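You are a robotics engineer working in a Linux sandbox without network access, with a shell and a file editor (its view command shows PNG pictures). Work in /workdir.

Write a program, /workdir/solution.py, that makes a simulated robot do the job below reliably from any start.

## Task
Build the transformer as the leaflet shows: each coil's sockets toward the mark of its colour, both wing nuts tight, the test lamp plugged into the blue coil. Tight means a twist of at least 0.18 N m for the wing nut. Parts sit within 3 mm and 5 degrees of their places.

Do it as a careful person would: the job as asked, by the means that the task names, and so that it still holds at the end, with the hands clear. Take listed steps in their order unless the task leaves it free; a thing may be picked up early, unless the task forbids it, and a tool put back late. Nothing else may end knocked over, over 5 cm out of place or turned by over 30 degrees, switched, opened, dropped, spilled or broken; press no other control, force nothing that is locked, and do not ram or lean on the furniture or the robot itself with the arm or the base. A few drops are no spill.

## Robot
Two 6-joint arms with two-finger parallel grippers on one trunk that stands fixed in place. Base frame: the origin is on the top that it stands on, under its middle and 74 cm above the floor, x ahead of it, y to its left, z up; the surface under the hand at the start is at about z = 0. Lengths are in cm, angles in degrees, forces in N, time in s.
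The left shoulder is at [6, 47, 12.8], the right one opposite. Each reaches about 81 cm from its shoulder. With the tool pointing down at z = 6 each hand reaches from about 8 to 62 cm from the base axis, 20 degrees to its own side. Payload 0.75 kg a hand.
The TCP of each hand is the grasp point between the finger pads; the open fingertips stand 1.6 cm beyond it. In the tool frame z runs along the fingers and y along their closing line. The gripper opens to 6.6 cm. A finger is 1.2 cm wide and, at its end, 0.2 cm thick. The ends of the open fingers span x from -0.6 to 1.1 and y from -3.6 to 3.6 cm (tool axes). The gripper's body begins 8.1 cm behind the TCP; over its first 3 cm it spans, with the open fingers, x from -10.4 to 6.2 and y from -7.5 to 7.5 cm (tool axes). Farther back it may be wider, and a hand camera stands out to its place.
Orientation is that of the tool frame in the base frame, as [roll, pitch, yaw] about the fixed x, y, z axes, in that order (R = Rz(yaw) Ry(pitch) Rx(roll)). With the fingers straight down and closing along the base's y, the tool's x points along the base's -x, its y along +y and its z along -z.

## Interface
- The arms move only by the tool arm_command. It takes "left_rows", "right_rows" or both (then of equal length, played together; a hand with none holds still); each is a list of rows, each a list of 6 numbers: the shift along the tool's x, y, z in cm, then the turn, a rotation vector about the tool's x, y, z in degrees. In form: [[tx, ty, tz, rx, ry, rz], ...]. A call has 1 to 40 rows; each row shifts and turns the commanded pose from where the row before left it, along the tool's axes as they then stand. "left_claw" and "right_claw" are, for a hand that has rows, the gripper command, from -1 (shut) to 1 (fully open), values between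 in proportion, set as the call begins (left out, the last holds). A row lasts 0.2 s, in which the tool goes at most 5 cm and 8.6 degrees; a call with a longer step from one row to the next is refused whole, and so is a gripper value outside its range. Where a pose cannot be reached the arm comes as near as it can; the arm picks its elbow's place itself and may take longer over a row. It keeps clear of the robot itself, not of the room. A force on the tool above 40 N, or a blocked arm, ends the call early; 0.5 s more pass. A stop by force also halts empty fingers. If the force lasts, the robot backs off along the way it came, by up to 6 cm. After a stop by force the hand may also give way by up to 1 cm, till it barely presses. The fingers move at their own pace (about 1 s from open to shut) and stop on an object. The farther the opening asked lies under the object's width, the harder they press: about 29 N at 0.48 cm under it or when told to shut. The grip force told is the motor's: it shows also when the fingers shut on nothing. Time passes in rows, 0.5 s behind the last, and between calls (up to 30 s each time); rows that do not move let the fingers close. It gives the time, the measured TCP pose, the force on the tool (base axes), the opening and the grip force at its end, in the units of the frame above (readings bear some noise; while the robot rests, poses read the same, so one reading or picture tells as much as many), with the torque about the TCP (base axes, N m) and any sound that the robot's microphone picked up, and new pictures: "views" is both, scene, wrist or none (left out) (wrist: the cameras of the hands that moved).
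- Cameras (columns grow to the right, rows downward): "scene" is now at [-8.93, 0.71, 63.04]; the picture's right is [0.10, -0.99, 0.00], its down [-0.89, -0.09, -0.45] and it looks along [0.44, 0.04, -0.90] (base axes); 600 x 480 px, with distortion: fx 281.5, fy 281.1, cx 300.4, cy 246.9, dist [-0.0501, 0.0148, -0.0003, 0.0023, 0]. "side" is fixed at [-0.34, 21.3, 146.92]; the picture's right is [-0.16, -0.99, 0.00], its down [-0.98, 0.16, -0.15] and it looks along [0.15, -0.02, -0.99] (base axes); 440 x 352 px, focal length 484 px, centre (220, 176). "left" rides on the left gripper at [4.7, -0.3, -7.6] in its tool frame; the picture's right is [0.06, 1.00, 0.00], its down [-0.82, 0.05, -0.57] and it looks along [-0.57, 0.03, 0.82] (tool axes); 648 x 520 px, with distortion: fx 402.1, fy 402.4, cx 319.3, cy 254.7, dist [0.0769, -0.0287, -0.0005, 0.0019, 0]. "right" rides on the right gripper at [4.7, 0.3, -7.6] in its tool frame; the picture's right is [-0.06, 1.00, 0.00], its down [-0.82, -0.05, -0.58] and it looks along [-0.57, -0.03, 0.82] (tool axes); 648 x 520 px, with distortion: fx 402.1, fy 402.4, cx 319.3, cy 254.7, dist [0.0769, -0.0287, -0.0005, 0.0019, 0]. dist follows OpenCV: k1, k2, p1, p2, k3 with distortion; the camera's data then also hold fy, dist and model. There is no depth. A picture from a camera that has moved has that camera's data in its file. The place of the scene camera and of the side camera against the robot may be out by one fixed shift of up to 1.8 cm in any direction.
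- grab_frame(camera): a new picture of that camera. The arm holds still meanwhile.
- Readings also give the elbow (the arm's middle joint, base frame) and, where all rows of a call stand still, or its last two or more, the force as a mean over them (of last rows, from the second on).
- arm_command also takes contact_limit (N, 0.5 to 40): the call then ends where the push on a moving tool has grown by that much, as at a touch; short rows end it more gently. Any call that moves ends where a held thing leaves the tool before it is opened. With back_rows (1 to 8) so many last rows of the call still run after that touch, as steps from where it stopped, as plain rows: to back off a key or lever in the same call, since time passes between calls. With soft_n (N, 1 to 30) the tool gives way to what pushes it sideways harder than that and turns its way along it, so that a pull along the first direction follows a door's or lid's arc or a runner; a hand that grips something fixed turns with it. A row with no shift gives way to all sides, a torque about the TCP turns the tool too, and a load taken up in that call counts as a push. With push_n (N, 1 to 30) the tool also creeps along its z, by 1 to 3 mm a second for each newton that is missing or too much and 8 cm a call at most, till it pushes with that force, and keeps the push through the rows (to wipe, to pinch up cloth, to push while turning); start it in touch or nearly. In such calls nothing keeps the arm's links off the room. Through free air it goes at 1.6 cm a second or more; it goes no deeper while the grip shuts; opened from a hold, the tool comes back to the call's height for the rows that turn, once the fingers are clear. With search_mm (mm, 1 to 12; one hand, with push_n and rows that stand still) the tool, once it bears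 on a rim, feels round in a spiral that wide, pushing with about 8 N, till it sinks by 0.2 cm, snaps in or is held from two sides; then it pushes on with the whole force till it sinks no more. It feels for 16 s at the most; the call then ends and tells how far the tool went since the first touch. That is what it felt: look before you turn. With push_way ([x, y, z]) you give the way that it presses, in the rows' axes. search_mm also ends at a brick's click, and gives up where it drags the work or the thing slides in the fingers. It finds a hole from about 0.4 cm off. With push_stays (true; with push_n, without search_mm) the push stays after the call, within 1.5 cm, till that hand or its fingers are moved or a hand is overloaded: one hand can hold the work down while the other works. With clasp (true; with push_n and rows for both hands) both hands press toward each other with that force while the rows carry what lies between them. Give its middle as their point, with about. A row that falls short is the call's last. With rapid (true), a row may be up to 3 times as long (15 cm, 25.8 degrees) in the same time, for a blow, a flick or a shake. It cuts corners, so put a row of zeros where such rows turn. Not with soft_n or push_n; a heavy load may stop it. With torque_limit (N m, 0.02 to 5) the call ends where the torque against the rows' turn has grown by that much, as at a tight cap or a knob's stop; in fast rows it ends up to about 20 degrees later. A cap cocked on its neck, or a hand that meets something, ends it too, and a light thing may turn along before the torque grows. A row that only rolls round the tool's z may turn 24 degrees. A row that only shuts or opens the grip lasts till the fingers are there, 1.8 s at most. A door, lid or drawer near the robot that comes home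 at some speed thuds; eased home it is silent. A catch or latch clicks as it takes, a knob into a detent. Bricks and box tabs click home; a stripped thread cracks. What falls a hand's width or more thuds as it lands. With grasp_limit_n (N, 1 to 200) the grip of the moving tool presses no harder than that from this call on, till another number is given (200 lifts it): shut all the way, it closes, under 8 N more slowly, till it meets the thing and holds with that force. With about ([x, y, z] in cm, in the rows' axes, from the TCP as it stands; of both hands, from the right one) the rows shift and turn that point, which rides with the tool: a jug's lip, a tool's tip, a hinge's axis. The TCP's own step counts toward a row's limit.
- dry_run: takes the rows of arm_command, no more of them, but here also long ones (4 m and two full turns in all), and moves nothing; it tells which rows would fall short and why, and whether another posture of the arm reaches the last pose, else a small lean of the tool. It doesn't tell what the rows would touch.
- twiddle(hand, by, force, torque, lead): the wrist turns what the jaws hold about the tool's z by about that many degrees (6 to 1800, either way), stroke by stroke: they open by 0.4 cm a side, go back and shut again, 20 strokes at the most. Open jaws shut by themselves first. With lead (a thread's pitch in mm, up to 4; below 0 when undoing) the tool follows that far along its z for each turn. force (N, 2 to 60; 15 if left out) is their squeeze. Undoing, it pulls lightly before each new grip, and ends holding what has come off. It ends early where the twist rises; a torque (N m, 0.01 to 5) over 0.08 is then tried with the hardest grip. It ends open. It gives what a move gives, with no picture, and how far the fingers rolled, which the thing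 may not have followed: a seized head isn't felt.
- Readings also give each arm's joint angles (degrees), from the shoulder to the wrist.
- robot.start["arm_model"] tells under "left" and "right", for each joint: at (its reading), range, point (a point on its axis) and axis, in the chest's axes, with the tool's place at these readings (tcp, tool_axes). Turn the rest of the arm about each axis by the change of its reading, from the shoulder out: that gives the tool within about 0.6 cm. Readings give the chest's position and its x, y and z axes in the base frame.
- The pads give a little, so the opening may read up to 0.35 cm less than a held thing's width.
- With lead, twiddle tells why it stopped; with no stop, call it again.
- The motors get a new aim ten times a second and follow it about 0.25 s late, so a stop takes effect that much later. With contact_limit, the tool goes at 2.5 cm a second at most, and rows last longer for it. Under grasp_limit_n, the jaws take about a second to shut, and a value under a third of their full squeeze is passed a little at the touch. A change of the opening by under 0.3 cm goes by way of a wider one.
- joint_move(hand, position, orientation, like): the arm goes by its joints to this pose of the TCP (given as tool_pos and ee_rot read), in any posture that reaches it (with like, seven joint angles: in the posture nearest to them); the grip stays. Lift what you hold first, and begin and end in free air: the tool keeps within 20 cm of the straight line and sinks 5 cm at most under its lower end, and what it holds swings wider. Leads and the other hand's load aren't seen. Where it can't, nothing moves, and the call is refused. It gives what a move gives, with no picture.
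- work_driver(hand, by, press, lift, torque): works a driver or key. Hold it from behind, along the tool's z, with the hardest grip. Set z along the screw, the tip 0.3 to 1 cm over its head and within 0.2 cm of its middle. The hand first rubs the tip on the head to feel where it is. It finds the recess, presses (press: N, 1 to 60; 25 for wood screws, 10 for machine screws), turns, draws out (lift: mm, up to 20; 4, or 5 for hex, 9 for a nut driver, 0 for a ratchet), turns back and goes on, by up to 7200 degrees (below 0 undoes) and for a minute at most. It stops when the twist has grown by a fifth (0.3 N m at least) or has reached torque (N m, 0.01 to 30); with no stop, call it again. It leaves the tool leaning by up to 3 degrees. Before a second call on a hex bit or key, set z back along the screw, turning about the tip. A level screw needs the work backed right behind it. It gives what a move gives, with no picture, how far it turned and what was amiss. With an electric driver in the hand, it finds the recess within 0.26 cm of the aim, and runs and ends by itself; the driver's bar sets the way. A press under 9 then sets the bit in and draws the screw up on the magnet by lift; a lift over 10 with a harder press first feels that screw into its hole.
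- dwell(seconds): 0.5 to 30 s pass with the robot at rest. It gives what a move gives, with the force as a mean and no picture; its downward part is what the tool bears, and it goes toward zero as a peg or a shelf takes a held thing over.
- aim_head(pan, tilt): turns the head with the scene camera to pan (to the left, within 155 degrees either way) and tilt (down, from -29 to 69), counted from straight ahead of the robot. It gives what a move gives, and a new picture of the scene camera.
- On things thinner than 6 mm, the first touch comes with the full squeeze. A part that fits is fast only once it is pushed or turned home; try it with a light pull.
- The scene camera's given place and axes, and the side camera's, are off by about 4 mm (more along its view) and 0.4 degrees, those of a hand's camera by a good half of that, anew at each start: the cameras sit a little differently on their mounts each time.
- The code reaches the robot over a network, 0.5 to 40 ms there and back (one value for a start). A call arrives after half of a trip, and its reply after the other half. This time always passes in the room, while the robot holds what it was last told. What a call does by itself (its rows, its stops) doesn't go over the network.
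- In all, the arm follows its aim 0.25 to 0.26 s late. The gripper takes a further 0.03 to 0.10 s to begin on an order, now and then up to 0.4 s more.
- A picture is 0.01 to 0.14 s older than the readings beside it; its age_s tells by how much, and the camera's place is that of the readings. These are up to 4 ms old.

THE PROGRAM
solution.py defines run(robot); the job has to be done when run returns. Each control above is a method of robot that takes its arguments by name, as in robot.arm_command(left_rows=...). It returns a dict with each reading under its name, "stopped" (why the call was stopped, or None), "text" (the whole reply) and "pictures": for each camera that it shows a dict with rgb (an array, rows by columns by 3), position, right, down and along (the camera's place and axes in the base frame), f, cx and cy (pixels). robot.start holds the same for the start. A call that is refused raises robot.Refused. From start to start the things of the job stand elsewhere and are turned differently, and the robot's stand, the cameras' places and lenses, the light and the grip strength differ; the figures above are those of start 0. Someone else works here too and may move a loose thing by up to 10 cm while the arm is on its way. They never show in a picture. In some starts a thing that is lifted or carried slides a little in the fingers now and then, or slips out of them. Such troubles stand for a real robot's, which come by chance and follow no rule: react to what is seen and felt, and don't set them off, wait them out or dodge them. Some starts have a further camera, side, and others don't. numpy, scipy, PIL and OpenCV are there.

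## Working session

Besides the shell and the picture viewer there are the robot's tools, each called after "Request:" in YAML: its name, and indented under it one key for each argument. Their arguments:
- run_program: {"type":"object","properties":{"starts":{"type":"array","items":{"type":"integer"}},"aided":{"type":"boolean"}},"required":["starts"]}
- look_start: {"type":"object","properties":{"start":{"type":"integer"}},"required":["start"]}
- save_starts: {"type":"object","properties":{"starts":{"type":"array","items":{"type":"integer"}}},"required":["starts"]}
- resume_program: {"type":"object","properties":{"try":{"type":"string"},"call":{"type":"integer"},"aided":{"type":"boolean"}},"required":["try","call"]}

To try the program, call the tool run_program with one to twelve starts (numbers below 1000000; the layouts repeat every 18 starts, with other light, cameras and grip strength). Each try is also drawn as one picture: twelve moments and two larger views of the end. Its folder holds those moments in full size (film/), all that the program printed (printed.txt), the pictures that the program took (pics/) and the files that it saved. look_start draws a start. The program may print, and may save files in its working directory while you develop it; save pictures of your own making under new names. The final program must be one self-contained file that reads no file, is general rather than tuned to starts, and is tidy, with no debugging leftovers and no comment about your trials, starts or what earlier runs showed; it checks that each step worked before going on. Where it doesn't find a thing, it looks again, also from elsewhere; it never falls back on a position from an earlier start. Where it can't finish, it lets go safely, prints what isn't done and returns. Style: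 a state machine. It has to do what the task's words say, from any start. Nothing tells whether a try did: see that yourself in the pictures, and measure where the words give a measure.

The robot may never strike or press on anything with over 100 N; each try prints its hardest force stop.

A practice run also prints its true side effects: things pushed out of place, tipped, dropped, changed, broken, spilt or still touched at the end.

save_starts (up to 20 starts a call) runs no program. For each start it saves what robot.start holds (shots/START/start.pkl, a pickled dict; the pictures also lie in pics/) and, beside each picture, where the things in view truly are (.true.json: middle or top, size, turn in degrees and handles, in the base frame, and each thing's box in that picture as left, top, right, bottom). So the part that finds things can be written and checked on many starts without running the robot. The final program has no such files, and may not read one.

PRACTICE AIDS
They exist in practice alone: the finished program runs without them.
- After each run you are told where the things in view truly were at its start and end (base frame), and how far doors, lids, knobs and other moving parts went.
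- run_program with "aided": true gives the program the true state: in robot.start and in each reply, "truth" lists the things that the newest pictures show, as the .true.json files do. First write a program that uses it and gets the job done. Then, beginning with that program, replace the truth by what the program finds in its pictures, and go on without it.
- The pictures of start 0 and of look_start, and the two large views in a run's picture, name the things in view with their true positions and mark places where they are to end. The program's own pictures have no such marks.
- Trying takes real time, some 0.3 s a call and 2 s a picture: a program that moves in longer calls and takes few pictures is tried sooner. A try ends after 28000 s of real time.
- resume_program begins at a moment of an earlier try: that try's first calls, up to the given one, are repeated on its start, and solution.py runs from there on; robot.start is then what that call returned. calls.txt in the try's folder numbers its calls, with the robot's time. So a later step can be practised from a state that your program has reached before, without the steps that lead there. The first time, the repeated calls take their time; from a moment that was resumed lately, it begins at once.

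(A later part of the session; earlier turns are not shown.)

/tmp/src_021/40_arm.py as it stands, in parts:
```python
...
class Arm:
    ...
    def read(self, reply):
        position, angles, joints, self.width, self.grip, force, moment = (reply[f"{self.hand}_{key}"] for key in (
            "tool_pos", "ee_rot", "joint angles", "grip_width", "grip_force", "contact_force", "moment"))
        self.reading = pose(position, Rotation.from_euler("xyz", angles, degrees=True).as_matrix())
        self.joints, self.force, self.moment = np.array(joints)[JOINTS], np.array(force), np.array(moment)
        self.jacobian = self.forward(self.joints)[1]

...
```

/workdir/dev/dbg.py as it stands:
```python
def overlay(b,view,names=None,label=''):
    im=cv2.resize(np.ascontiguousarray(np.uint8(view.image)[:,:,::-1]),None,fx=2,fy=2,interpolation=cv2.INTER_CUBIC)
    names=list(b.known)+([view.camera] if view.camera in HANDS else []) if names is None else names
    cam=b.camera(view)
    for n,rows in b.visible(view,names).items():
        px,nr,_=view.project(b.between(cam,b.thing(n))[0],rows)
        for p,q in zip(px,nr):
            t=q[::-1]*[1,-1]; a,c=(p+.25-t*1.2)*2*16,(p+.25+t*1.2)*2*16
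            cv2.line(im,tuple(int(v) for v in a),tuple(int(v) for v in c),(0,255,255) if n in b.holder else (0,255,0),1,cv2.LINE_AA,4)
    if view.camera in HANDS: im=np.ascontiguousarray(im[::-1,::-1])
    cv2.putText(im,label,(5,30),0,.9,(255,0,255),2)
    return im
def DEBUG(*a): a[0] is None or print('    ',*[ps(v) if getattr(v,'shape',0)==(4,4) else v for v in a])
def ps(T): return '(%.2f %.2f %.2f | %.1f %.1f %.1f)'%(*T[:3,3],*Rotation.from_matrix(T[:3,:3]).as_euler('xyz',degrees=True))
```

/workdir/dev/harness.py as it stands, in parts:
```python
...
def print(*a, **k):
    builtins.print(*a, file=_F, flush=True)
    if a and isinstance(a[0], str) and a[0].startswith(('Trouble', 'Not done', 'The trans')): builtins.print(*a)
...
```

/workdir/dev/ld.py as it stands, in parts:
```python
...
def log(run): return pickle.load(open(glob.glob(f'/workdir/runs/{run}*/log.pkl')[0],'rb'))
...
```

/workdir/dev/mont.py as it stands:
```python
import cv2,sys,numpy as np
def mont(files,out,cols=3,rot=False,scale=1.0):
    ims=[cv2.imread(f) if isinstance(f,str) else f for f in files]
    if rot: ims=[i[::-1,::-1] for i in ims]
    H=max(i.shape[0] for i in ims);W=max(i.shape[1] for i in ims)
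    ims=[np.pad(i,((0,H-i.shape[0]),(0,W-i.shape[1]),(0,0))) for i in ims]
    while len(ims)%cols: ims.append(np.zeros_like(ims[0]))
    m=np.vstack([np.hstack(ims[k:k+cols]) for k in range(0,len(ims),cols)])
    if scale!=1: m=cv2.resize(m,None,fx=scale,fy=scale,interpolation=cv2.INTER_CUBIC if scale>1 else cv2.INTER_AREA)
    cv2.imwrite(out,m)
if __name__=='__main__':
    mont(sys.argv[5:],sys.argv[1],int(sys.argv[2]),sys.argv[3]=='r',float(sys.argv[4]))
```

```bash
cd /workdir; cat src/60_hand.py
```

```text
# ------------------------------------------------------------------------------------------ handling

SEATED = 0.2
FIRST_TWIST, TIGHT = 0.14, 0.42
REGRIP_OPENING = 4.8
FEELS = 0.12 * np.array([[0, 0], [0, 0], [1, 0], [-1, 0], [0, 1], [0, -1], [2, 0], [-2, 0]])


def entered(name):
    """The level over its seat at which a part has gone in; nuts and lamp are then still to be fastened."""
    return 0.85 if name in NUTS else 0.6 if name == "lamp" else SEATED


class Handler:
    """Picks things up, sets them in, screws them on and lets go of them."""

    def __init__(self, rig):
        self.rig, self.arms, self.belief, self.planner = rig, rig.arms, rig.belief, Planner(rig)

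    def travel(self, hand, goal, opening=None):
        opening = None if hand in self.belief.holder.values() else opening
        width = max(self.arms[hand].width, opening or 0)
        self.rig.go(hand, *self.planner.route(hand, goal, width), opening=opening)

    def rise(self, hand, height):
        tool = self.belief[hand]
        self.rig.go(hand, raised(tool, min(height, 2.5)), self.planner.in_reach(hand, raised(tool, height)), stride=1.2)

    def glance(self, hand, name, shift, turn):
        """Looks at a thing that may have shifted and turned by so much. Tells whether it is seen."""
        self.belief.loosen(name, spread(shift, turn))
        return seen(name, self.belief.observe(self.rig.picture(hand), [name]))

    def sight(self, hand, name, shift, turn):
        if not self.glance(hand, name, shift, turn):
            raise Lost(name, "isn't where it was")

    def approach(self, name, grasp):
        """Brings the open fingers round a thing."""
        rig, belief, hand = self.rig, self.belief, grasp.hand
        self.travel(hand, self.planner.in_reach(hand, raised(belief[name] @ grasp.tool, 5)), FULL_OPENING)
        self.sight(hand, name, [0.3, 0.3, 0.02], [0.1, 0.1, 3])
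        rig.go(hand, raised(belief[name] @ grasp.tool, 2.5), raised(belief[name] @ grasp.tool, 0.5), stride=1.2,
               opening=min(grasp.handle.width + 1.6, FULL_OPENING))
        self.glance(hand, name, [0.1, 0.1, 0.01], [0.1, 0.1, 1])

    def take(self, name, grasp, tolerance=0.13):
        """Shuts the fingers on a thing, which lines it up with them."""
        belief, hand, handle = self.belief, grasp.hand, grasp.handle
        goal = belief[name] @ grasp.tool
        self.rig.settle(hand, goal, goal[:3, 3], spread([0.7, 0.7, 1], 0.04), tolerance)
        self.rig.grip(hand, 0)
        self.rig.heard = ""
        if not self.gripped(grasp):
            raise Lost(name, "wasn't caught by the fingers")
        belief.attach(name, hand)
        belief.loosen(name, spread([0.08, 0.4, 0.05], [4, 1, 6]))
        held, change = belief.entry(name)
        axis, offset = held[:3, :3] @ handle.axis, held[:3, :3] @ handle.centre
        swing = np.degrees(np.cross(axis, np.sign(axis[1]) * Y))
        belief.tell((lever(offset) @ change)[[1, 3, 5]], [-held[1, 3] - offset[1], swing[0], swing[2]],
                    [0.04, 0.7, 0.7])

    def gripped(self, grasp):
        return -0.4 < self.arms[grasp.hand].width - grasp.handle.width < 0.15

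    def check_hold(self, name, grasp, shift=0.03, turn=0.4):
        """Looks how a thing sits in the fingers. Tells whether the picture shows the work well, too."""
        view = self.rig.picture(grasp.hand)
        fits = self.belief.follow(view, name, shift, turn)
        DEBUG("held", {k: np.round(v, 2) for k, v in fits.items()})
        fit, weight = pooled(self.belief.observe(view), self.belief.work())
        if not (seen(name, fits) and self.gripped(grasp)):
            raise Trouble(f"the {name} has slipped")
        return fit > FOUND + 0.05 and weight > 40

    def check_from_afar(self, name, grasp):
        """Looks at the work and a held thing with the other two cameras."""
        shown = False
        for camera in ("scene", OTHER[grasp.hand]):
            view = self.rig.picture(camera)
            shown |= seen("stand", self.belief.observe(view))
            DEBUG("before", self.belief.relative(name, grasp.seat.base), self.belief.doubt(name, grasp.seat.base)[:3])
            fits = self.belief.absorb(view, [name], 3)
            DEBUG("afar", np.round(pooled(fits, [name]), 2), self.belief.relative(name, grasp.seat.base), self.belief.doubt(name, grasp.seat.base)[:3])
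        if not shown:
            raise Lost("stand", "isn't where it was")

    def level(self, name, seat):
        return self.belief[name][2, 3] - self.planner.goal(seat)[2, 3]

    def aim(self, name, seat, height):
        """For a held thing at a height over a seat: the tool's pose, the point that counts, the errors' weights."""
        place, swing = raised(self.planner.goal(seat), height), 0.015 * SHAPES[name].radius
        return place @ inv(self.belief.value[name]), place[:3, 3], spread([1, 1, 0.35], [max(swing, 0.04), 0.04, swing])

    def lower(self, name, seat, to, stride, pushes):
        """Lowers a held thing step by step, pushing a little harder where it sticks. Tells whether it got there."""
        stalls = 0
        while (before := self.level(name, seat)) > to and stalls < pushes and "snap" not in self.rig.heard:
            height = max(before - stride, to - 0.2) - 0.4 * stalls
            self.rig.step(self.belief.holder[name], *self.aim(name, seat, height), free=False)
            stalls = stalls + 1 if before - self.level(name, seat) < 0.08 else 0
            DEBUG("level", inv(self.planner.goal(seat)) @ self.belief[name])
        return before <= to

    def put_down(self, name, grasp):
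        """Stands a held thing on the board."""
        hand, seat = grasp.hand, grasp.seat
        self.travel(hand, self.planner.in_reach(hand, self.aim(name, seat, 2.5)[0]))
        self.belief.follow(view := self.rig.picture(hand), name, 0.08, 1.5)
        self.belief.observe(view)
        self.rig.go(hand, self.aim(name, seat, 0.8)[0], stride=0.7)
        self.lower(name, seat, -0.15, 0.5, 1)

    def set_in(self, name, grasp):
        """Brings a held thing over its seat and lowers it, feeling whether it goes in."""
        rig, hand, seat = self.rig, grasp.hand, grasp.seat
        self.travel(hand, self.planner.in_reach(hand, self.aim(name, seat, seat.entry + 2)[0]))
        if not self.check_hold(name, grasp, 0.08, 1.5):
            self.check_from_afar(name, grasp)
        axes, height = rot(Z, yaw_of(self.belief.relative(hand, seat.base) @ pose(R=DOWN)))[:, :2], seat.entry
        for feel in FEELS:
            tried = seat._replace(place=shifted(seat.place, axes @ feel))
            rig.go(hand, self.aim(name, tried, height + 0.6)[0], stride=0.7)
            rig.settle(hand, *self.aim(name, tried, height + 0.3), 0.1, 4)
            self.check_hold(name, grasp)
            rig.settle(hand, *self.aim(name, tried, height + 0.25), 0.05)
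            DEBUG("hover", inv(self.planner.goal(seat)) @ self.belief[name], self.belief.doubt(name, seat.base))
            if self.lower(name, tried, seat.entry - 0.35, 0.35, 2):
                self.lower(name, seat, 0.03, 0.6, 1 if name in NUTS else 2)
            self.belief.jostled(seat.base)
            self.check_hold(name, grasp, 0.05, 1)
            DEBUG("end", inv(self.planner.goal(seat)) @ self.belief[name])
            if self.level(name, seat) < entered(name):
                return
            self.check_from_afar(name, grasp)
            height = max(self.level(name, seat), seat.entry)
        raise Trouble(f"the {name} doesn't go in")

    def push_home(self, name, grasp):
        """Pushes a plug in until it snaps or goes no deeper."""
        self.lower(name, grasp.seat, -1, 0.3, 5)
        self.belief.jostled(grasp.seat.base)
        self.check_hold(name, grasp, 0.05, 1)
        if "snap" not in self.rig.heard and self.level(name, grasp.seat) > SEATED:
            raise Trouble(f"the {name} doesn't go home")

    def square_up(self, name, grasp, seat):
        """Steers the part that a held plug sits in square onto its own seat, from which the push may have turned it."""
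        part, square = grasp.seat.base, Seat(seat.base, seat.place @ grasp.seat.place, 0)
        for _ in range(3):
            DEBUG("square", inv(self.planner.goal(seat)) @ self.belief[part], inv(self.planner.goal(square)) @ self.belief[name])
            if abs(yaw_of(inv(self.planner.goal(seat)) @ self.belief[part])) < 2:
                break
            self.rig.settle(grasp.hand, *self.aim(name, square, self.level(name, square)), 0.06, 2)
            self.belief.jostled(part)
            self.check_hold(name, grasp, 0.05, 1)

    def let_go(self, name, grasp):
        """Opens the fingers and draws them off."""
        self.belief.detach(name)
        self.rig.grip(grasp.hand, min(grasp.handle.width + 0.7, FULL_OPENING))
        self.rise(grasp.hand, 5.5)
        self.rig.grip(grasp.hand, FULL_OPENING)

    def sight_on_stud(self, name, grasp):
        """Looks at a nut on its stud, which may have turned any way."""
        belief, view = self.belief, self.rig.picture(grasp.hand)
        level = np.clip(self.level(name, grasp.seat), 0, entered(name))
        belief.cov = belief.cov + belief.sway(0.02, 0.2)
        belief.observe(view, [name])
        guesses = [("stand", raised(seat.place, level), spread([0.05, 0.05, 0.12], [0.7, 0.7, 6]))
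                   for seat in variants(name, grasp.seat, 12)]
        if not belief.discover([view], name, guesses):
            raise Lost(name, "isn't on its stud")
        DEBUG("nut", belief.relative(name, "stand"), belief.relative(grasp.hand, name))

    def stroke(self, name, grasp):
        """Gives a held nut up to half a turn. Tells whether it met resistance."""
        try:
            self.rig.roll(grasp.hand, min(180, self.arms[grasp.hand].roll_left()), 12, torque_limit=FIRST_TWIST)
        except Stopped:
            return True
        return False

    def regrip(self, name, grasp, degrees):
        """Lets go of a nut on its stud, turns the hand by so much and takes the nut anew."""
        belief, hand = self.belief, grasp.hand
        belief.detach(name)
        self.rig.grip(hand, REGRIP_OPENING)
        self.rig.roll(hand, degrees, 23)
        self.sight_on_stud(name, grasp)
        if abs(gap(belief[name] @ grasp.tool, belief[hand])[5]) > 90:
            belief.value[name] = belief.value[name] @ turned(180)
        self.take(name, grasp, 0.2)

    def tighten(self, name, grasp):
        """Takes a nut by its hub, where the fingers can't slip past its wings, and twists it tight."""
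        arm, hub = self.arms[grasp.hand], grasp._replace(handle=HUB, tool=turned(90) @ grasp.tool)
        self.regrip(name, hub, -90 if arm.roll_left() < 200 else 90)
        if self.level(name, grasp.seat) > SEATED:
            raise Trouble(f"the {name} binds before it is down")
        while arm.twist() < TIGHT:
            if arm.roll_left() < 5 or not self.gripped(hub):
                raise Trouble(f"the {name} doesn't come tight")
            self.rig.roll(grasp.hand, 5, 5, pause=2)
```

```bash
cd /workdir; cat src/70_job.py
```

```text
# ----------------------------------------------------------------------------------------------- job

ORDER = ("core", "red coil", "blue coil", "yoke", "clamp bar", *NUTS, "lamp")
FASTENED = (*NUTS, "lamp")
WORK_AREA = np.array([[10, -35], [55, 35]])
HEAD_AIMS = [(0, 58), (20, 52), (-20, 52), (0, 66), (0, 45)]
ASIDE = np.array([30, 32, 26])
LOOKOUTS = [(-1.5, 27, 23), (-11, 25, 22), (9, 25, 22), (-2, 16, 24), (-11, 14, 22), (7, 14, 22), (-2, 36, 24)]
WAITING = (-1.5, 35, 23)
FALL_RANGE = 12
MOST_TROUBLES, MOST_PICKS, MOST_STROKES = 10, 12, 24


class Job:
    """The state machine. Each state is a method that gives the next state."""

    def __init__(self, robot):
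        self.rig = Rig(robot)
        self.handler = Handler(self.rig)
        self.robot, self.belief, self.planner = robot, self.rig.belief, self.handler.planner
        self.name, self.grasp, self.red_side, self.located = ORDER[0], None, None, False
        self.built, self.studs = {}, {}
        self.picks, self.mishaps = collections.Counter(), collections.defaultdict(list)

    def run(self, state):
        while state:
            try:
                DEBUG(self.hook(state))
                state = state()
            except (Trouble, self.robot.Refused) as trouble:
                print(f"Trouble at the {self.name}: {trouble}.")
                if isinstance(trouble, Lost) and trouble.name == "stand":
                    self.located = False
                elif isinstance(trouble, Lost):
                    self.belief.note_ghost(trouble.name)
                    self.drop(trouble.name)
                self.mishaps[self.name].append(self.belief[self.name][:2, 3])
                state = self.recover if len(self.mishaps[self.name]) <= MOST_TROUBLES else self.give_up

    # Helpers

    def drop(self, name):
        """Gives up what was known of a thing's place."""
        self.belief.forget(name)
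        self.built.pop(name, None)

    def seat(self, name):
        """Where a part belongs."""
        if name == "core":
            return Seat("stand", pose(), 2.0)
        if name.endswith("coil"):
            upon = turned(180 * round(yaw_of(self.belief.relative("core", "stand")) / 180))
            return Seat("core", upon @ pose([0, LIMB * self.red_side * (1 if name == "red coil" else -1), 2]), 4.6)
        if name == "yoke":
            return Seat("core", pose(CORE_HEIGHT * Z), 0.6)
        if name == "clamp bar":
            return Seat("stand", pose(BAR_LEVEL * Z), STUD_TOP - BAR_LEVEL)
        if name == "lamp":
            return Seat("blue coil", pose(SOCKETS), PIN_LENGTH)
        level = BAR_LEVEL + BAR_THICKNESS
        return Seat("stand", pose([0, POST * self.studs[name], level]), STUD_TOP - level)

    def offset(self, name):
        return inv(self.planner.goal(self.seat(name))) @ self.belief[name]

    def in_place(self, name):
        """Whether a part sits in its seat, though it may still have to be fastened."""
        T = self.offset(name)
        yaw = 0 if name in NUTS else wrap(yaw_of(T), 180 if SHAPES[name].symmetric else 360)
        return norm(T[:2, 3]) < 0.3 and abs(T[2, 3]) < entered(name) + 0.1 and max(tilt_of(T), abs(yaw)) < 5

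    def share_studs(self):
        """Gives each nut the stud on its side."""
        sides = [self.belief.relative(name, "stand")[1, 3] if name in self.belief.known else 0 for name in NUTS]
        self.studs = dict(zip(NUTS, (1, -1) if sides[0] > sides[1] else (-1, 1)))

    def station(self, hand, place):
        """Takes a hand over its end of the board, looking along it."""
        board, side = self.belief["board"], self.rig.arms[hand].side
        yaw = wrap(yaw_of(board), 180)
        goal = hand_pose(board[:3, 3] + rot(Z, yaw) @ (np.array(place) * [1, side, 1]), yaw - 90 * side)
        if norm(gap(goal, self.belief[hand]) * spread(1, 0.1)) > 2:
            self.handler.travel(hand, self.planner.in_reach(hand, goal), FULL_OPENING)

    def guesses(self, name):
        """The ways in which a part that has been handled may sit in its seat."""
        if not self.picks[name] or self.seat(name).base not in self.belief.known:
            return []
        return [(seat.base, raised(seat.place, level), spread([0.05, 0.05, 0.15], [1, 1, 5]))
                for seat in variants(name, self.seat(name), 12) for level in ((0.1, 0.45) if name in NUTS else (0,))]

    def area(self, name, margin):
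        """The corners of the ground that a thing covers."""
        points = apply(self.belief[name], SHAPES[name].frame)[:, :2]
        return np.array([points.min(0) - margin, points.max(0) + margin])

    def rests(self, name):
        """The ways in which a part may lie, the likeliest first, each with the area where it may."""
        belief, fixture, mishaps = self.belief, FIXTURES.get(name), self.mishaps[name]
        level, board = belief["board"][2, 3], self.area("board", 2)
        found = [(pose(level * Z), board)]
        if fixture:
            found.insert(0, (pose((level - SHAPES[fixture].lo[2]) * Z), board))
        if mishaps:
            near = np.array([np.min(mishaps, 0) - FALL_RANGE, np.max(mishaps, 0) + FALL_RANGE])
            grounds = [(level, near), (belief["stand"][2, 3], np.clip(near, *self.area("stand", 0)))]
            found += [(raised(T, height), area) for T in attitudes(name) for height, area in grounds]
        return found

    def read_marks(self, views):
        """Which of the stand's marks is the red one."""
        lead = 0
        for view, side in itertools.product(views, (1, -1)):
            points = MARK * [1, side, 1] + np.outer(np.linspace(-2.2, 2.2, 9), Y)
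            points = apply(inv(self.belief.camera(view)[0]) @ self.belief["stand"], points)
            for pixel in view.pixel(points[view.shows(points)]):
                lead += side * (view.colour(pixel[None], [RED], 2) - view.colour(pixel[None], [BLUE], 2))
        return np.sign(lead) if abs(lead) > 3 else None

    def look_over(self, lookout):
        """Takes pictures of the board from both ends and from the head, and drops what they don't show."""
        for hand in HANDS:
            self.station(hand, lookout)
        views, support = [self.rig.picture(camera) for camera in (*HANDS, "scene")], collections.Counter()
        for view in views[::-1]:
            for name, (fit, weight) in self.belief.observe(view).items():
                support[name] += (fit - FOUND + 0.1) * weight / SHAPES[name].weight
        DEBUG("support", {k: round(float(v), 2) for k, v in support.items()}, self.hook(views))
        if support["stand"] < 0:
            raise Lost("stand", "isn't where it was")
        for name in PARTS:
            if support[name] < -0.1:
                self.drop(name)
        return views

    def look_for(self, name, views):
        """Looks for a part. One that lies raised and untouched also shows where its fixture is."""
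        belief = self.belief
        found = belief.discover(views, name, self.guesses(name), self.rests(name), bool(self.mishaps[name]))
        if found and name in FIXTURES and not self.picks[name] and belief.relative(name, "board")[2, 3] > 0.5:
            belief.mount(FIXTURES[name], name, pose(), spread([0.1, 0.1, 0.02], [0.1, 0.1, 1.5]))

    def free_hand(self):
        """Opens the working hand and draws it off."""
        if self.name in self.belief.holder:
            self.belief.forget(self.name)
        if self.grasp and self.rig.arms[self.grasp.hand].width < FULL_OPENING - 0.3:
            self.rig.grip(self.grasp.hand, min(self.grasp.handle.width + 1, FULL_OPENING))
            self.handler.rise(self.grasp.hand, 5)

    def carries(self):
        """Whether the working hand holds a part that isn't in its seat."""
        return self.name in self.belief.holder and self.handler.gripped(self.grasp) and not self.in_place(self.name)

    def back_off(self):
        """Lifts a held part clear of its seat."""
        seat = self.grasp.seat
        if norm(gap(self.belief[self.name], self.planner.goal(seat))[:2]) < 1:
            self.handler.rise(self.grasp.hand, 1.5 + max(seat.entry - self.handler.level(self.name, seat), 0))

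    def divert(self):
        """Sends a held part to a place near by instead of its seat."""
        self.back_off()
        self.grasp = self.grasp._replace(seat=self.planner.nearest_spot(self.name, self.grasp))

    def fastening(self):
        """The state that fastens the held part in the place that it is taken to, if it needs one."""
        if screwed(self.name, self.grasp.seat):
            return self.screw
        return self.plug if plugged(self.grasp.seat) else None

    # States

    def locate(self):
        """Finds the stand and the board with the head's camera."""
        belief = self.belief
        for hand, arm in self.rig.arms.items():
            self.handler.travel(hand, hand_pose(ASIDE * [1, arm.side, 1], -45 * arm.side), FULL_OPENING)
        for pan, tilt in HEAD_AIMS:
            self.rig.call("aim_head", pan=pan, tilt=tilt)
            belief.loosen("scene", spread(0.2, 0.3))
            views = [self.rig.picture("scene")]
            if not belief.discover(views, "stand", (), [(pose(PLATE_TOP * Z), WORK_AREA)]):
                continue
            for name, place in self.built.items():
                belief.mount(name, "stand", place, spread(0.03, 0.2))
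            rests = [(pose(BOARD_TOP * Z), self.area("stand", 2))]
            if "board" in belief.known or belief.discover(views, "board", (), rests):
                self.located = True
                return self.survey
        raise Trouble("the stand and its board aren't to be seen")

    def survey(self):
        """Looks for the parts, from other places too while the next one isn't found."""
        belief = self.belief
        for lookout in LOOKOUTS:
            views = self.look_over(lookout)
            self.red_side = self.red_side or self.read_marks(views)
            for name in PARTS:
                if name not in belief.known:
                    self.look_for(name, views)
            if self.red_side and self.name in belief.known:
                return self.carry if belief.holder else self.choose
        raise Trouble(f"the {self.name} isn't to be seen")

    def choose(self):
        """Takes the leaflet's first step that isn't done, and plans its grasp."""
        todo = [name for name in ORDER if name not in self.built]
        if not todo:
            return self.inspect
        name = self.name = todo[0]
        if name not in self.belief.known:
            return self.survey
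        if name in NUTS and not self.studs:
            self.share_studs()
        if self.in_place(name) and name not in FASTENED:
            return self.confirm
        if self.picks[name] == MOST_PICKS:
            return self.give_up
        self.grasp = self.planner.next_grasp(name, self.seat(name))
        DEBUG("grasp", self.grasp.hand, self.grasp.tool, self.grasp.seat.base, self.grasp.seat.place)
        return self.pick

    def pick(self):
        name, grasp = self.name, self.grasp
        self.station(OTHER[grasp.hand], WAITING)
        self.handler.approach(name, grasp)
        self.picks[name] += 1
        self.handler.take(name, grasp)
        if self.in_place(name) and self.fastening():
            return self.fastening()
        self.handler.rise(grasp.hand, 2.5)
        self.handler.check_hold(name, grasp, 0.1, 2)
        return self.carry

    def carry(self):
        return self.put_down if self.grasp.seat.base == "board" else self.place

    def put_down(self):
        self.handler.put_down(self.name, self.grasp)
        return self.release

    def place(self):
        self.handler.set_in(self.name, self.grasp)
        return self.fastening() or self.release

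    def release(self):
        self.handler.let_go(self.name, self.grasp)
        self.handler.sight(self.grasp.hand, self.name, 0.08, 1.5)
        DEBUG("released", self.offset(self.name))
        return self.choose

    def screw(self):
        for _ in range(MOST_STROKES):
            if self.handler.stroke(self.name, self.grasp):
                return self.tighten
            self.handler.regrip(self.name, self.grasp, -180)
        raise Trouble(f"the {self.name} doesn't run down")

    def tighten(self):
        self.handler.tighten(self.name, self.grasp)
        self.handler.let_go(self.name, self.grasp)
        self.handler.sight_on_stud(self.name, self.grasp)
        return self.confirm

    def plug(self):
        self.handler.push_home(self.name, self.grasp)
        self.handler.square_up(self.name, self.grasp, self.seat(self.grasp.seat.base))
        self.handler.let_go(self.name, self.grasp)
        self.handler.sight(self.grasp.hand, self.name, 0.08, 1.5)
        return self.confirm if self.in_place(self.name) else self.choose

    def confirm(self):
        """Notes a part as built in, resting flat on its seat."""
        name, seat, T = self.name, self.seat(self.name), self.offset(self.name)
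        flat, change = self.belief.between(self.belief.thing(seat.base), self.belief.thing(name))
        self.belief.loosen(name, spread([0, 0, 0.2], [2, 2, 0]))
        error = gap(seat.place @ turned(yaw_of(T)), flat)
        self.belief.tell(change[2:5], error[2:5], [0.02, 0.15, 0.15])
        self.built[name] = self.belief.relative(name, "stand")
        return self.choose

    def recover(self):
        """Gets the hands clear. A held part is left near by, unless the stand has to be found first."""
        if not self.carries():
            self.free_hand()
        elif self.located:
            self.divert()
            return self.carry
        else:
            self.back_off()
        return self.survey if self.located else self.locate

    def inspect(self):
        """Looks the finished work over with the hands clear."""
        self.look_over(LOOKOUTS[0])
        return self.finish if len(self.built) == len(ORDER) else self.choose

    def finish(self):
        print("The transformer is built.")

    def give_up(self):
        with contextlib.suppress(Trouble, self.robot.Refused):
            if self.carries():
                self.divert()
                self.carry()()
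        with contextlib.suppress(Trouble, self.robot.Refused):
            self.free_hand()
        print("Not done:", ", ".join(name for name in ORDER if name not in self.built))


def run(robot):
    job = Job(robot)
    job.run(job.locate)
```

```bash
cd /workdir; cat dev/mk.py dev/p.sh dev/ld.py dev/ed.py; ls runs | tail -30; ls dev
```

```text
#!/usr/bin/env python
"""mk.py tail [run call]: dev build (env X = extra code); mk.py final"""
import sys,glob,base64,os
src=''.join(open(f).read()+'\n\n' for f in sorted(glob.glob('/workdir/src/*.py'))).rstrip()+'\n'
import re
src=re.sub(r'\n{4,}','\n\n\n',src)
if sys.argv[1]=='final': src=re.sub(r'(?m)^ *DEBUG\(.*\n','',src)
else:
    state=None
    if len(sys.argv)>2: state=base64.b64encode(open(glob.glob(f'/workdir/runs/{sys.argv[2]}*/s{int(sys.argv[3]):04d}.pkl')[0],'rb').read())
    src+=open('/workdir/dev/dbg.py').read()+open('/workdir/dev/harness.py').read()+open(f'/workdir/dev/{sys.argv[1]}.py').read()+f'\nSTATE={state!r}\n'+os.environ.get('X','')+'\n'
compile(src,'s','exec'); open('/workdir/solution.py','w').write(src); print(len(src.split('\n')),'lines')
#!/bin/bash
d=$(ls -d /workdir/runs/${1:-*}* | tail -1); echo $d
cut -c1-${W:-200} $d/dev.txt | sed 's/arm_com //; s/ M\[[^]]*, \([^],]*\)\]/ Mz\1/; s/ w[0-9.]* g[0-9]* $//'
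import sys,time,pickle,glob; sys.path.insert(0,'/workdir/dev')
from mont import mont
exec(''.join(open(f).read() for f in sorted(glob.glob('/workdir/src/*.py'))+['/workdir/dev/dbg.py']))
np.set_printoptions(suppress=True,linewidth=220,precision=2)
def log(run): return pickle.load(open(glob.glob(f'/workdir/runs/{run}*/log.pkl')[0],'rb'))
def start(n): return pickle.load(open(f'/workdir/shots/{n}/start.pkl','rb'))

def state(run,n):
    d=pickle.load(open(glob.glob(f'/workdir/runs/{run}*/s{n:04d}.pkl')[0],'rb')); rig=Rig.__new__(Rig); rig.arms={}
    for h in HANDS: rig.arms[h]=Arm.__new__(Arm); rig.arms[h].__dict__.update(d['arms'][h])
    rig.belief=Belief.__new__(Belief); rig.belief.__dict__.update(d['belief']); rig.belief.arms=rig.arms; rig.belief.__dict__.setdefault('ghosts',[]); rig.more=d['more']
    return rig
def views(run,n):
    out=[]
    for d in pickle.load(open(glob.glob(f'/workdir/runs/{run}*/v{n:04d}.pkl')[0],'rb')):
        v=View.__new__(View); v.__dict__.update(d); v.image=np.float32(v.image); out.append(v)
    return out
import json
def pictures(run):
    """call number -> picture dict"""
    d=glob.glob(f'/workdir/runs/{run}*')[0]; files=sorted(glob.glob(d+'/pics/*.png'),key=lambda f:int(f.split('/')[-1].split('_')[0]))
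    calls=[e for e in log(run) if e[1] in ('grab_frame','aim_head')]; files=files[len(files)-len(calls):]
    assert len(files)==len(calls),(len(files),len(calls))
    return {e[0]:f for e,f in zip(calls,files) if e[1]=='grab_frame'}
def load_picture(f):
    j=json.load(open(f[:-4]+'.json')); j['rgb']=cv2.imread(f)[:,:,::-1]; return j
def replay(run,rig,first,last):
    """yields (n, view or None, entry) after feeding the readings"""
    P=pictures(run)
    for e in log(run):
        if first<e[0]<=last:
            for hand,arm in rig.arms.items() if e[1]!='grab_frame' else ():
                before=arm.reading; arm.read(e[3]); rig.belief.moved(hand,gap(arm.reading,before))
            v=None
            if e[0] in P:
                c=e[2]['camera']; v=View(c,load_picture(P[e[0]]))
                if c in HANDS: v.cover_fingers(rig.belief.value[c,'mount'],rig.arms[c].width)
            yield e[0],v,e
import glob
def P(p): return glob.glob(f'/workdir/src/{p}*.py')[0]
def sub(p,old,new):
    p=P(p); s=open(p).read(); assert s.count(old)==1,(p,old,s.count(old)); open(p,'w').write(s.replace(old,new))
def between(p,a,b,new):
    p=P(p); s=open(p).read(); i=s.index(a); j=s.index(b,i) if b else len(s); open(p,'w').write(s[:i]+new+s[j:])
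017_start3
018_start0
018_start1
018_start2
018_start4
018_start5
018_start6
018_start7
018_start8
019_start0
019_start10
019_start11
019_start19
019_start6
019_start9
020_start0
020_start1
020_start2
020_start4
020_start5
020_start6
020_start7
020_start8
021_start6
022_start0
022_start1
022_start2
022_start4
022_start5
022_start6
base.py
bench.py
cal.pkl
calfing.py
calib.py
dbg.py
drop.py
e1.py
e2.py
e3.py
e4.py
e5.py
ed.py
fit0.py
fitlamp.py
fitlamp2.py
geo.py
harness.py
job.py
kin0.py
ld.py
lg.py
mk.py
mont.py
p.sh
shapes0.py
slides.py
view0.py
x1.py
x2.py
x3.py
x4.py
x5.py
x6.py
```

```bash
cd /workdir; cat dev/harness.py dev/job.py; W=220 dev/p.sh 022_start2 | awk '/^ *33[0-9] /,/^ *37[0-9] /' | head -120
```

```text
# ---- dev harness
import pickle, base64, time as _time, builtins, traceback
np.set_printoptions(suppress=True, linewidth=220, precision=2)
_F = open('dev.txt', 'w')
def print(*a, **k):
    builtins.print(*a, file=_F, flush=True)
    if a and isinstance(a[0], str) and a[0].startswith(('Trouble', 'Not done', 'The trans')): builtins.print(*a)
class Spy:
    def __init__(s, robot, n=0):
        s.r, s.start, s.Refused, s.n, s.log, s.truth, s.rig = robot, robot.start, robot.Refused, n, [], robot.start.get('truth'), None
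    def __getattr__(s, k):
        def f(**a):
            try: r = getattr(s.r, k)(**a)
            finally: s.n += 1
            if r.get('truth'): s.truth = r['truth']
            s.log.append((s.n, k, a, {q: v for q, v in r.items() if q != 'pictures'}, {h: x.command for h, x in s.rig.arms.items()} if s.rig else None))
            if k not in ('grab_frame', 'aim_head', 'dry_run'):
                h = a.get('hand') or ('left' if 'left_rows' in a else 'right')
                extra = [l for l in r['text'].split('\n') if not l.startswith(('left_', 'right_', 'chest', 'head', 'time_s', 'left joints', 'right joints')) and l.strip()]
                print('  #%d %.0fs %s %s p%s F%s M%s w%.2f g%.0f %s' % (s.n, r['time_s'], k[:7], h[0], r[h + '_tool_pos'], r[h + '_contact_force'], r[h + '_moment'], r[h + '_grip_width'], r[h + '_grip_force'], extra or r['stopped'] or ''))
            return r
        return f
TRUE = {'iron core': 'core', 'iron yoke': 'yoke', 'test lamp': 'lamp', 'core stand': 'stand', 'red coil': 0, 'blue coil': 0, 'clamp bar': 0, 'wing nut': 0}
def truth(spy, *names):
    names = ['wing nut' if 'nut' in n else n for n in names]
    for t in spy.truth or []:
        if t['name'] in TRUE and (not names or (TRUE[t['name']] or t['name']) in names): print('   TRUE', t['name'], t['centre'], t['yaw'], t['tilt'], t['foot_top_z'])
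def watch(rig):
    spy = rig.robot; spy.rig = rig
    old = Belief.observe
    def observe(b, view, unsure=()):
        f = old(b, view, unsure)
        print('  #%d look %s' % (spy.n, view.camera), ' '.join('%s %.2f/%d' % (n, *v) for n, v in f.items()), *['| %s %s' % (n, ps(b.value[n])) for n in b.holder])
        if unsure and f.get(unsure[0], (0, 0))[0] < FOUND: truth(spy, *unsure)
        cv2.imwrite('o%04d%s.jpg' % (spy.n, view.camera[0]), overlay(b, view, label=str(spy.n)), [1, 80])
        return f
    Belief.observe = observe
def dump(rig, tag, **more):
    b = rig.belief
    pickle.dump(dict(n=rig.robot.n, arms={h: a.__dict__ for h, a in rig.arms.items()}, belief={k: v for k, v in b.__dict__.items() if k != 'arms'}, more=more), open('s%04d.pkl' % rig.robot.n, 'wb'))
    print('== STATE', rig.robot.n, tag)
def dumpviews(rig, views):
    pickle.dump([dict(v.__dict__, image=np.uint8(v.image), cache={}) for v in views], open('v%04d.pkl' % rig.robot.n, 'wb'))
def restore(robot):
    d = pickle.loads(base64.b64decode(STATE))
    rig = Rig.__new__(Rig); rig.robot = Spy(robot, d['n']); rig.arms = {}
    for h in HANDS:
        rig.arms[h] = Arm.__new__(Arm); rig.arms[h].__dict__.update(d['arms'][h])
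    rig.belief = Belief.__new__(Belief); rig.belief.__dict__.update(d['belief']); rig.belief.arms = rig.arms; rig.heard = ''; rig.belief.__dict__.setdefault('ghosts', [])
    return rig, d['more']
def run(robot):
    rig, more = restore(robot) if STATE else (Rig(Spy(robot)), None)
    watch(rig)
    try: main(rig, more)
    except Exception: print(traceback.format_exc()); raise
    finally:
        pickle.dump(rig.robot.log, open('log.pkl', 'wb')); print('cpu', _time.process_time())
VICTIMS = {}
SEED = 0
def inject(rig, job):
    rng = np.random.default_rng([SEED, int(abs(rig.arms['left'].reading[:3, 3]).sum() * 1000)])
    victims = [n for n in ORDER if rng.random() < VICTIMS.get(n, 0)]; print('victims', victims)
    H = job.handler; travel, send, armed = H.travel, rig.send, []
    def my_travel(hand, goal, opening=None):
        if job.name in victims and rig.belief.holder.get(job.name) == hand:
            victims.remove(job.name); armed.append(1)
        return travel(hand, goal, opening)
    def my_send(hand, poses, pause=1, opening=None, **o):
        if not armed: return send(hand, poses, pause, opening, **o)
        armed.clear(); k = int(rng.uniform(0, 0.85) * len(poses)); w = rig.arms[hand].width
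        if k: send(hand, poses[:k], 0)
        print('DROP', job.name, ps(rig.belief[job.name]), k, len(poses))
        send(hand, poses[k:k + 1], 1, min(w + 1.2, 6.6)); send(hand, [], 4, 0)
        rig.arms[hand].command = rig.arms[hand].reading
        raise Stopped('injected drop')
    H.travel, rig.send = my_travel, my_send
def main(rig, more):
    global Rig
    R = Rig; Rig = lambda r: rig; job = Job(rig.robot); Rig = R
    def hook(state):
        if isinstance(state, list):
            if job.mishaps[job.name]: truth(rig.robot, job.name)
            return dumpviews(rig, state) or ''
        d = {k: v for k, v in job.__dict__.items() if k not in ('rig', 'handler', 'robot', 'belief', 'planner', 'hook', 'grasp')}
        g = job.grasp and (job.grasp.hand, tuple(job.grasp.handle), job.grasp.tool, tuple(job.grasp.seat))
        if state.__name__ in ('confirm', 'recover', 'place', 'put_down', 'screw', 'release', 'tighten', 'plug'): truth(rig.robot, job.name, 'stand')
        dump(rig, '%s %s' % (state.__name__, job.name), job=d, grasp=g, state=state.__name__)
    job.hook = hook
    state = job.locate
    if more:
        job.__dict__.update(more['job']); g = more['grasp']; state = getattr(job, more['state'])
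        job.grasp = g and Grasp(g[0], Handle(*g[1]), g[2], Seat(*g[3]))
    inject(rig, job)
    job.run(state)
```

```bash
cd /workdir; grep -n -E "^ *#3[3-7][0-9] |STATE 3[3-7]|Trouble|TRUE|^level|^nut|^end|^hover" runs/022_start2/dev.txt | awk -F: '{print}' | sed -n '/#335 /,/#372 /p' | cut -c1-230
```

```text
578:  #335 531s arm_com r p[29.17, -29.52, 24.19] F[-1.2, -1.2, -4.0] M[0.08, -0.15, 0.04] w6.59 g0 
579:  #338 look scene stand 0.68/200 lamp holder 0.55/34 red coil 0.61/138 blue coil 0.60/132 clamp bar 0.78/78 core 0.47/16 yoke 0.81/25 lamp 0.76/61 first nut 0.53/62
580:  #338 look right stand 0.72/159 lamp holder 0.61/43 red coil 0.81/113 blue coil 0.81/125 clamp bar 0.81/71 yoke 0.63/25 lamp 0.71/60 first nut 0.57/78
581:  #338 look left stand 0.78/159 lamp holder 0.61/31 red coil 0.86/116 blue coil 0.81/113 clamp bar 0.85/69 yoke 0.66/10 lamp 0.82/51 first nut 0.70/77
582:   TRUE wing nut [26.6, 5.8, 13.2] -166.0 0 [12.2, 14.2]
583:   TRUE wing nut [23.1, -21.2, 2.0] 177.0 0 [1.0, 3.0]
586:== STATE 338 choose second nut
588:== STATE 338 pick second nut
589:  #339 552s arm_com l p[28.68, 32.62, 24.21] F[4.7, -3.3, 2.2] M[-0.03, -0.01, -0.01] w6.59 g0 
590:  #340 558s arm_com r p[23.52, -21.77, 7.63] F[0.3, -0.6, 3.6] M[-0.08, 0.12, -0.03] w6.59 g0 
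591:  #341 look right lamp holder 0.77/39 lamp 0.76/50 second nut 0.75/66
592:  #342 560s arm_com r p[23.66, -21.74, 3.34] F[1.3, 0.7, 3.0] M[-0.11, 0.11, -0.04] w5.00 g0 
593:  #343 look right lamp holder 0.75/36 lamp 0.73/44 second nut 0.69/70
594:  #344 561s arm_com r p[23.54, -21.65, 2.83] F[-1.4, -1.2, 1.6] M[-0.14, 0.01, 0.04] w5.00 g0 
595:  #345 563s arm_com r p[23.59, -21.61, 2.82] F[-0.1, -0.6, 3.7] M[-0.11, 0.12, -0.04] w3.29 g30 
596:  #346 564s arm_com r p[23.67, -21.7, 5.16] F[1.2, 3.4, -2.2] M[-0.12, 0.01, 0.02] w3.29 g30 
598:  #347 look right lamp holder 0.74/39 lamp 0.78/49 | second nut (0.02 0.01 1.91 | 179.2 1.5 1.3)
599:== STATE 347 carry second nut
600:   TRUE wing nut [26.6, 5.8, 13.2] -166.0 0 [12.2, 14.2]
601:   TRUE wing nut [23.2, -21.2, 4.3] 177.0 0 [3.3, 5.4]
602:   TRUE core stand [25.4, -2.0, 7.2] -90.0 0 [1.0, 13.4]
603:== STATE 347 place second nut
604:  #348 568s arm_com r p[27.13, -10.13, 17.07] F[-0.3, 0.3, 2.4] M[-0.16, 0.02, 0.04] w3.29 g30 
606:  #349 look right stand 0.51/9 lamp holder 0.86/15 blue coil 0.75/23 clamp bar 0.72/34 | second nut (-0.02 0.01 1.97 | 179.2 0.4 1.1)
607:  #350 570s arm_com r p[27.1, -10.25, 15.55] F[5.0, 8.4, 0.9] M[-0.11, 0.01, 0.0] w3.29 g30 
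609:  #351 look right lamp holder 0.87/10 blue coil 0.77/25 clamp bar 0.74/30 | second nut (-0.02 0.01 1.97 | 179.2 0.4 1.1)
611:  #352 571s arm_com r p[27.11, -10.22, 15.02] F[-1.2, -1.7, 0.6] M[-0.05, 0.04, -0.05] w3.29 g30 
613:  #353 572s arm_com r p[27.13, -10.3, 14.66] F[3.3, 6.7, 5.4] M[-0.28, 0.14, -0.03] w3.29 g30 
615:  #354 573s arm_com r p[27.13, -10.3, 14.66] F[-2.5, -7.9, 9.6] M[0.15, -0.2, 0.05] w3.29 g31 
618:  #355 look right lamp holder 0.90/7 blue coil 0.78/25 clamp bar 0.73/21 | second nut (-0.03 0.01 1.96 | 179.2 0.8 1.1)
620:   TRUE wing nut [26.6, 5.8, 13.2] -166.0 0 [12.2, 14.2]
621:   TRUE wing nut [26.6, -9.8, 13.8] -135.0 0 [12.8, 14.8]
622:   TRUE core stand [25.4, -2.0, 7.2] -90.0 0 [1.0, 13.4]
623:== STATE 355 screw second nut
624:  #356 575s arm_com r p[27.14, -10.28, 14.62] F[-3.6, -7.2, 10.3] M[0.15, 0.04, 0.07] w3.29 g30 
625:  #357 576s arm_com r p[27.18, -10.21, 14.0] F[0.0, -1.3, 1.7] M[-0.16, 0.03, 0.02] w4.79 g0 
626:  #358 578s arm_com r p[28.92, -10.38, 13.94] F[11.1, 9.1, -5.0] M[0.09, -0.26, -0.38] w4.63 g0 
628:  #359 look right stand 0.53/40 red coil 0.89/25 blue coil 0.67/76 clamp bar 0.79/21 core 0.45/5 yoke 0.20/10 first nut 0.56/52 second nut 0.45/66
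629:   TRUE wing nut [26.8, 4.7, 13.2] -171.0 0 [12.2, 14.2]
630:   TRUE wing nut [25.2, -10.8, 13.8] -172.0 0 [12.8, 14.8]
632:  #360 582s arm_com r p[25.93, -11.64, 14.51] F[3.9, 7.3, 0.2] M[0.1, -0.08, 0.04] w4.79 g0 
633:  #361 583s arm_com r p[25.97, -11.41, 14.63] F[-1.6, -0.8, -1.9] M[-0.15, 0.01, 0.0] w4.79 g0 
634:  #362 584s arm_com r p[25.37, -11.07, 14.63] F[-4.2, -0.3, 1.0] M[-0.1, 0.03, -0.02] w1.40 g30 
635:Trouble at the second nut: the second nut wasn't caught by the fingers.
636:   TRUE wing nut [28.1, 3.7, 13.2] -177.0 0 [12.2, 14.2]
637:   TRUE wing nut [25.0, -11.6, 13.8] -102.0 0 [12.8, 14.9]
638:   TRUE core stand [25.3, -3.7, 7.2] -102.0 0 [1.0, 13.4]
639:== STATE 362 recover second nut
640:  #363 586s arm_com r p[25.93, -11.33, 14.68] F[-1.2, -0.5, -2.3] M[-0.15, 0.04, -0.02] w4.40 g0 
641:  #364 588s arm_com r p[25.95, -11.32, 19.47] F[0.7, 0.2, -3.8] M[0.09, -0.1, -0.01] w4.40 g0 
642:== STATE 364 survey second nut
643:  #365 589s arm_com l p[28.67, 24.72, 23.85] F[-3.4, 4.0, -2.1] M[0.08, 0.16, -0.01] w6.59 g0 
644:  #366 591s arm_com r p[29.19, -29.56, 24.1] F[5.2, 3.7, 2.5] M[0.09, -0.1, -0.01] w6.59 g0 
646:  #369 look scene stand 0.60/203 lamp holder 0.55/34 red coil 0.53/130 blue coil 0.64/143 clamp bar 0.68/81 core 0.58/15 yoke 0.64/24 lamp 0.75/61 first nut 0.54/80
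648:  #369 look right stand 0.51/118 lamp holder 0.59/43 red coil 0.68/104 blue coil 0.72/117 clamp bar 0.59/84 core 0.44/6 yoke 0.61/28 lamp 0.65/60 first nut 0.60/71
649:  #369 look left stand 0.77/187 lamp holder 0.62/20 red coil 0.80/121 blue coil 0.71/120 clamp bar 0.80/60 core 0.81/4 lamp 0.74/37 first nut 0.70/71
650:   TRUE wing nut [28.1, 3.7, 13.2] -177.0 0 [12.2, 14.2]
651:   TRUE wing nut [25.0, -11.6, 13.8] -101.0 0 [12.8, 14.8]
656:== STATE 369 choose second nut
658:== STATE 369 pick second nut
659:  #370 616s arm_com l p[28.82, 32.41, 24.22] F[4.0, -3.1, 2.7] M[-0.1, -0.09, 0.02] w6.59 g0 
660:  #371 619s arm_com r p[25.3, -11.87, 19.55] F[-3.0, -7.0, -2.7] M[0.0, 0.04, 0.01] w6.59 g0 
661:  #372 look right stand 0.60/7 lamp holder 0.82/31 red coil 0.75/79 blue coil 0.63/59 clamp bar 0.69/34 core 0.65/8 yoke 0.81/14 lamp 0.84/28 second nut 0.82/64
```

```bash
cd /workdir; sed -n '604,634p' runs/022_start2/dev.txt | cut -c1-200 | grep -v "^  #" ; python dev/mont.py /tmp/m.png 2 n 1 runs/022_start2/o0355r.jpg runs/022_start2/o0359r.jpg; cat > /tmp/t.py <<'E'
exec(open('/workdir/dev/ld.py').read())
for e in log('022_start2'):
    if 352<=e[0]<=362 and e[1]=='arm_command':
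        r=e[3]; print(e[0], r['right_tool_pos'], r['right_ee_rot'], r['right_joint angles'], e[4]['right'][:3,3], len(e[2]['right_rows']), r['stopped'])
E
OPENBLAS_NUM_THREADS=1 python /tmp/t.py
```

```text
     held {'second nut': array([ 0.79, 48.6 ])}
     held {'second nut': array([ 0.81, 48.6 ])}
     hover (-0.00 -0.01 1.39 | 0.4 0.2 0.1) [0.03 0.03 0.06 0.6  0.62 0.48]
     level (0.00 -0.02 0.85 | 1.0 0.4 0.1)
     level (-0.06 -0.00 0.50 | 0.2 0.1 0.1)
     level (-0.06 -0.00 0.50 | 0.2 0.0 -0.1)
     held {'second nut': array([ 0.79, 48.6 ])}
     end (-0.05 -0.01 0.48 | 0.2 -0.4 -0.1)
   TRUE wing nut [26.6, 5.8, 13.2] -166.0 0 [12.2, 14.2]
   TRUE wing nut [26.6, -9.8, 13.8] -135.0 0 [12.8, 14.8]
   TRUE core stand [25.4, -2.0, 7.2] -90.0 0 [1.0, 13.4]
== STATE 355 screw second nut
     widened right ['stand'] [0.16 0.2  0.46]
   TRUE wing nut [26.8, 4.7, 13.2] -171.0 0 [12.2, 14.2]
   TRUE wing nut [25.2, -10.8, 13.8] -172.0 0 [12.8, 14.8]
     nut (0.02 -7.84 9.95 | -0.5 -0.4 -75.7) (-0.46 3.31 1.19 | -179.3 0.5 -26.8)
352 [27.11, -10.22, 15.02] [-177.3, 3.4, 132.1] [61.2, 16.3, 0.0, 83.3, -2.3, 84.1, 109.5] [ 27.2  -10.19  14.51] 2 None
353 [27.13, -10.3, 14.66] [-178.1, 3.1, 132.1] [61.2, 15.6, 0.0, 84.9, -2.3, 82.2, 109.5] [ 27.1  -10.35  14.52] 2 None
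354 [27.13, -10.3, 14.66] [-178.1, 3.0, 131.9] [61.1, 15.7, 0.0, 84.9, -2.2, 82.3, 109.5] [ 27.14 -10.21  13.38] 2 None
356 [27.14, -10.28, 14.62] [178.5, 3.4, 72.7] [61.1, 15.8, 0.0, 84.7, -2.1, 82.4, 168.7] [ 27.14 -10.21  13.38] 6 None
357 [27.18, -10.21, 14.0] [178.6, 4.0, 72.3] [61.1, 16.6, 0.0, 84.7, -2.1, 82.3, 169.1] [ 27.14 -10.21  13.38] 2 None
358 [28.92, -10.38, 13.94] [-177.5, -2.2, -112.4] [59.3, 16.9, 0.0, 84.4, -2.8, 80.5, -7.9] [ 27.14 -10.21  13.38] 9 None
360 [25.93, -11.64, 14.51] [-178.7, -3.0, -87.0] [61.9, 11.8, 0.0, 90.7, -2.8, 79.4, -30.5] [ 25.75 -11.63  14.83] 7 None
361 [25.97, -11.41, 14.63] [-178.6, -2.5, -84.7] [62.0, 11.8, 0.0, 90.5, -2.6, 79.1, -32.9] [ 26.08 -11.05  14.99] 2 None
362 [25.37, -11.07, 14.63] [-178.9, -2.2, -84.2] [62.8, 11.7, 0.0, 90.5, -2.2, 79.1, -32.6] [ 26.08 -11.05  14.99] 3 None
```

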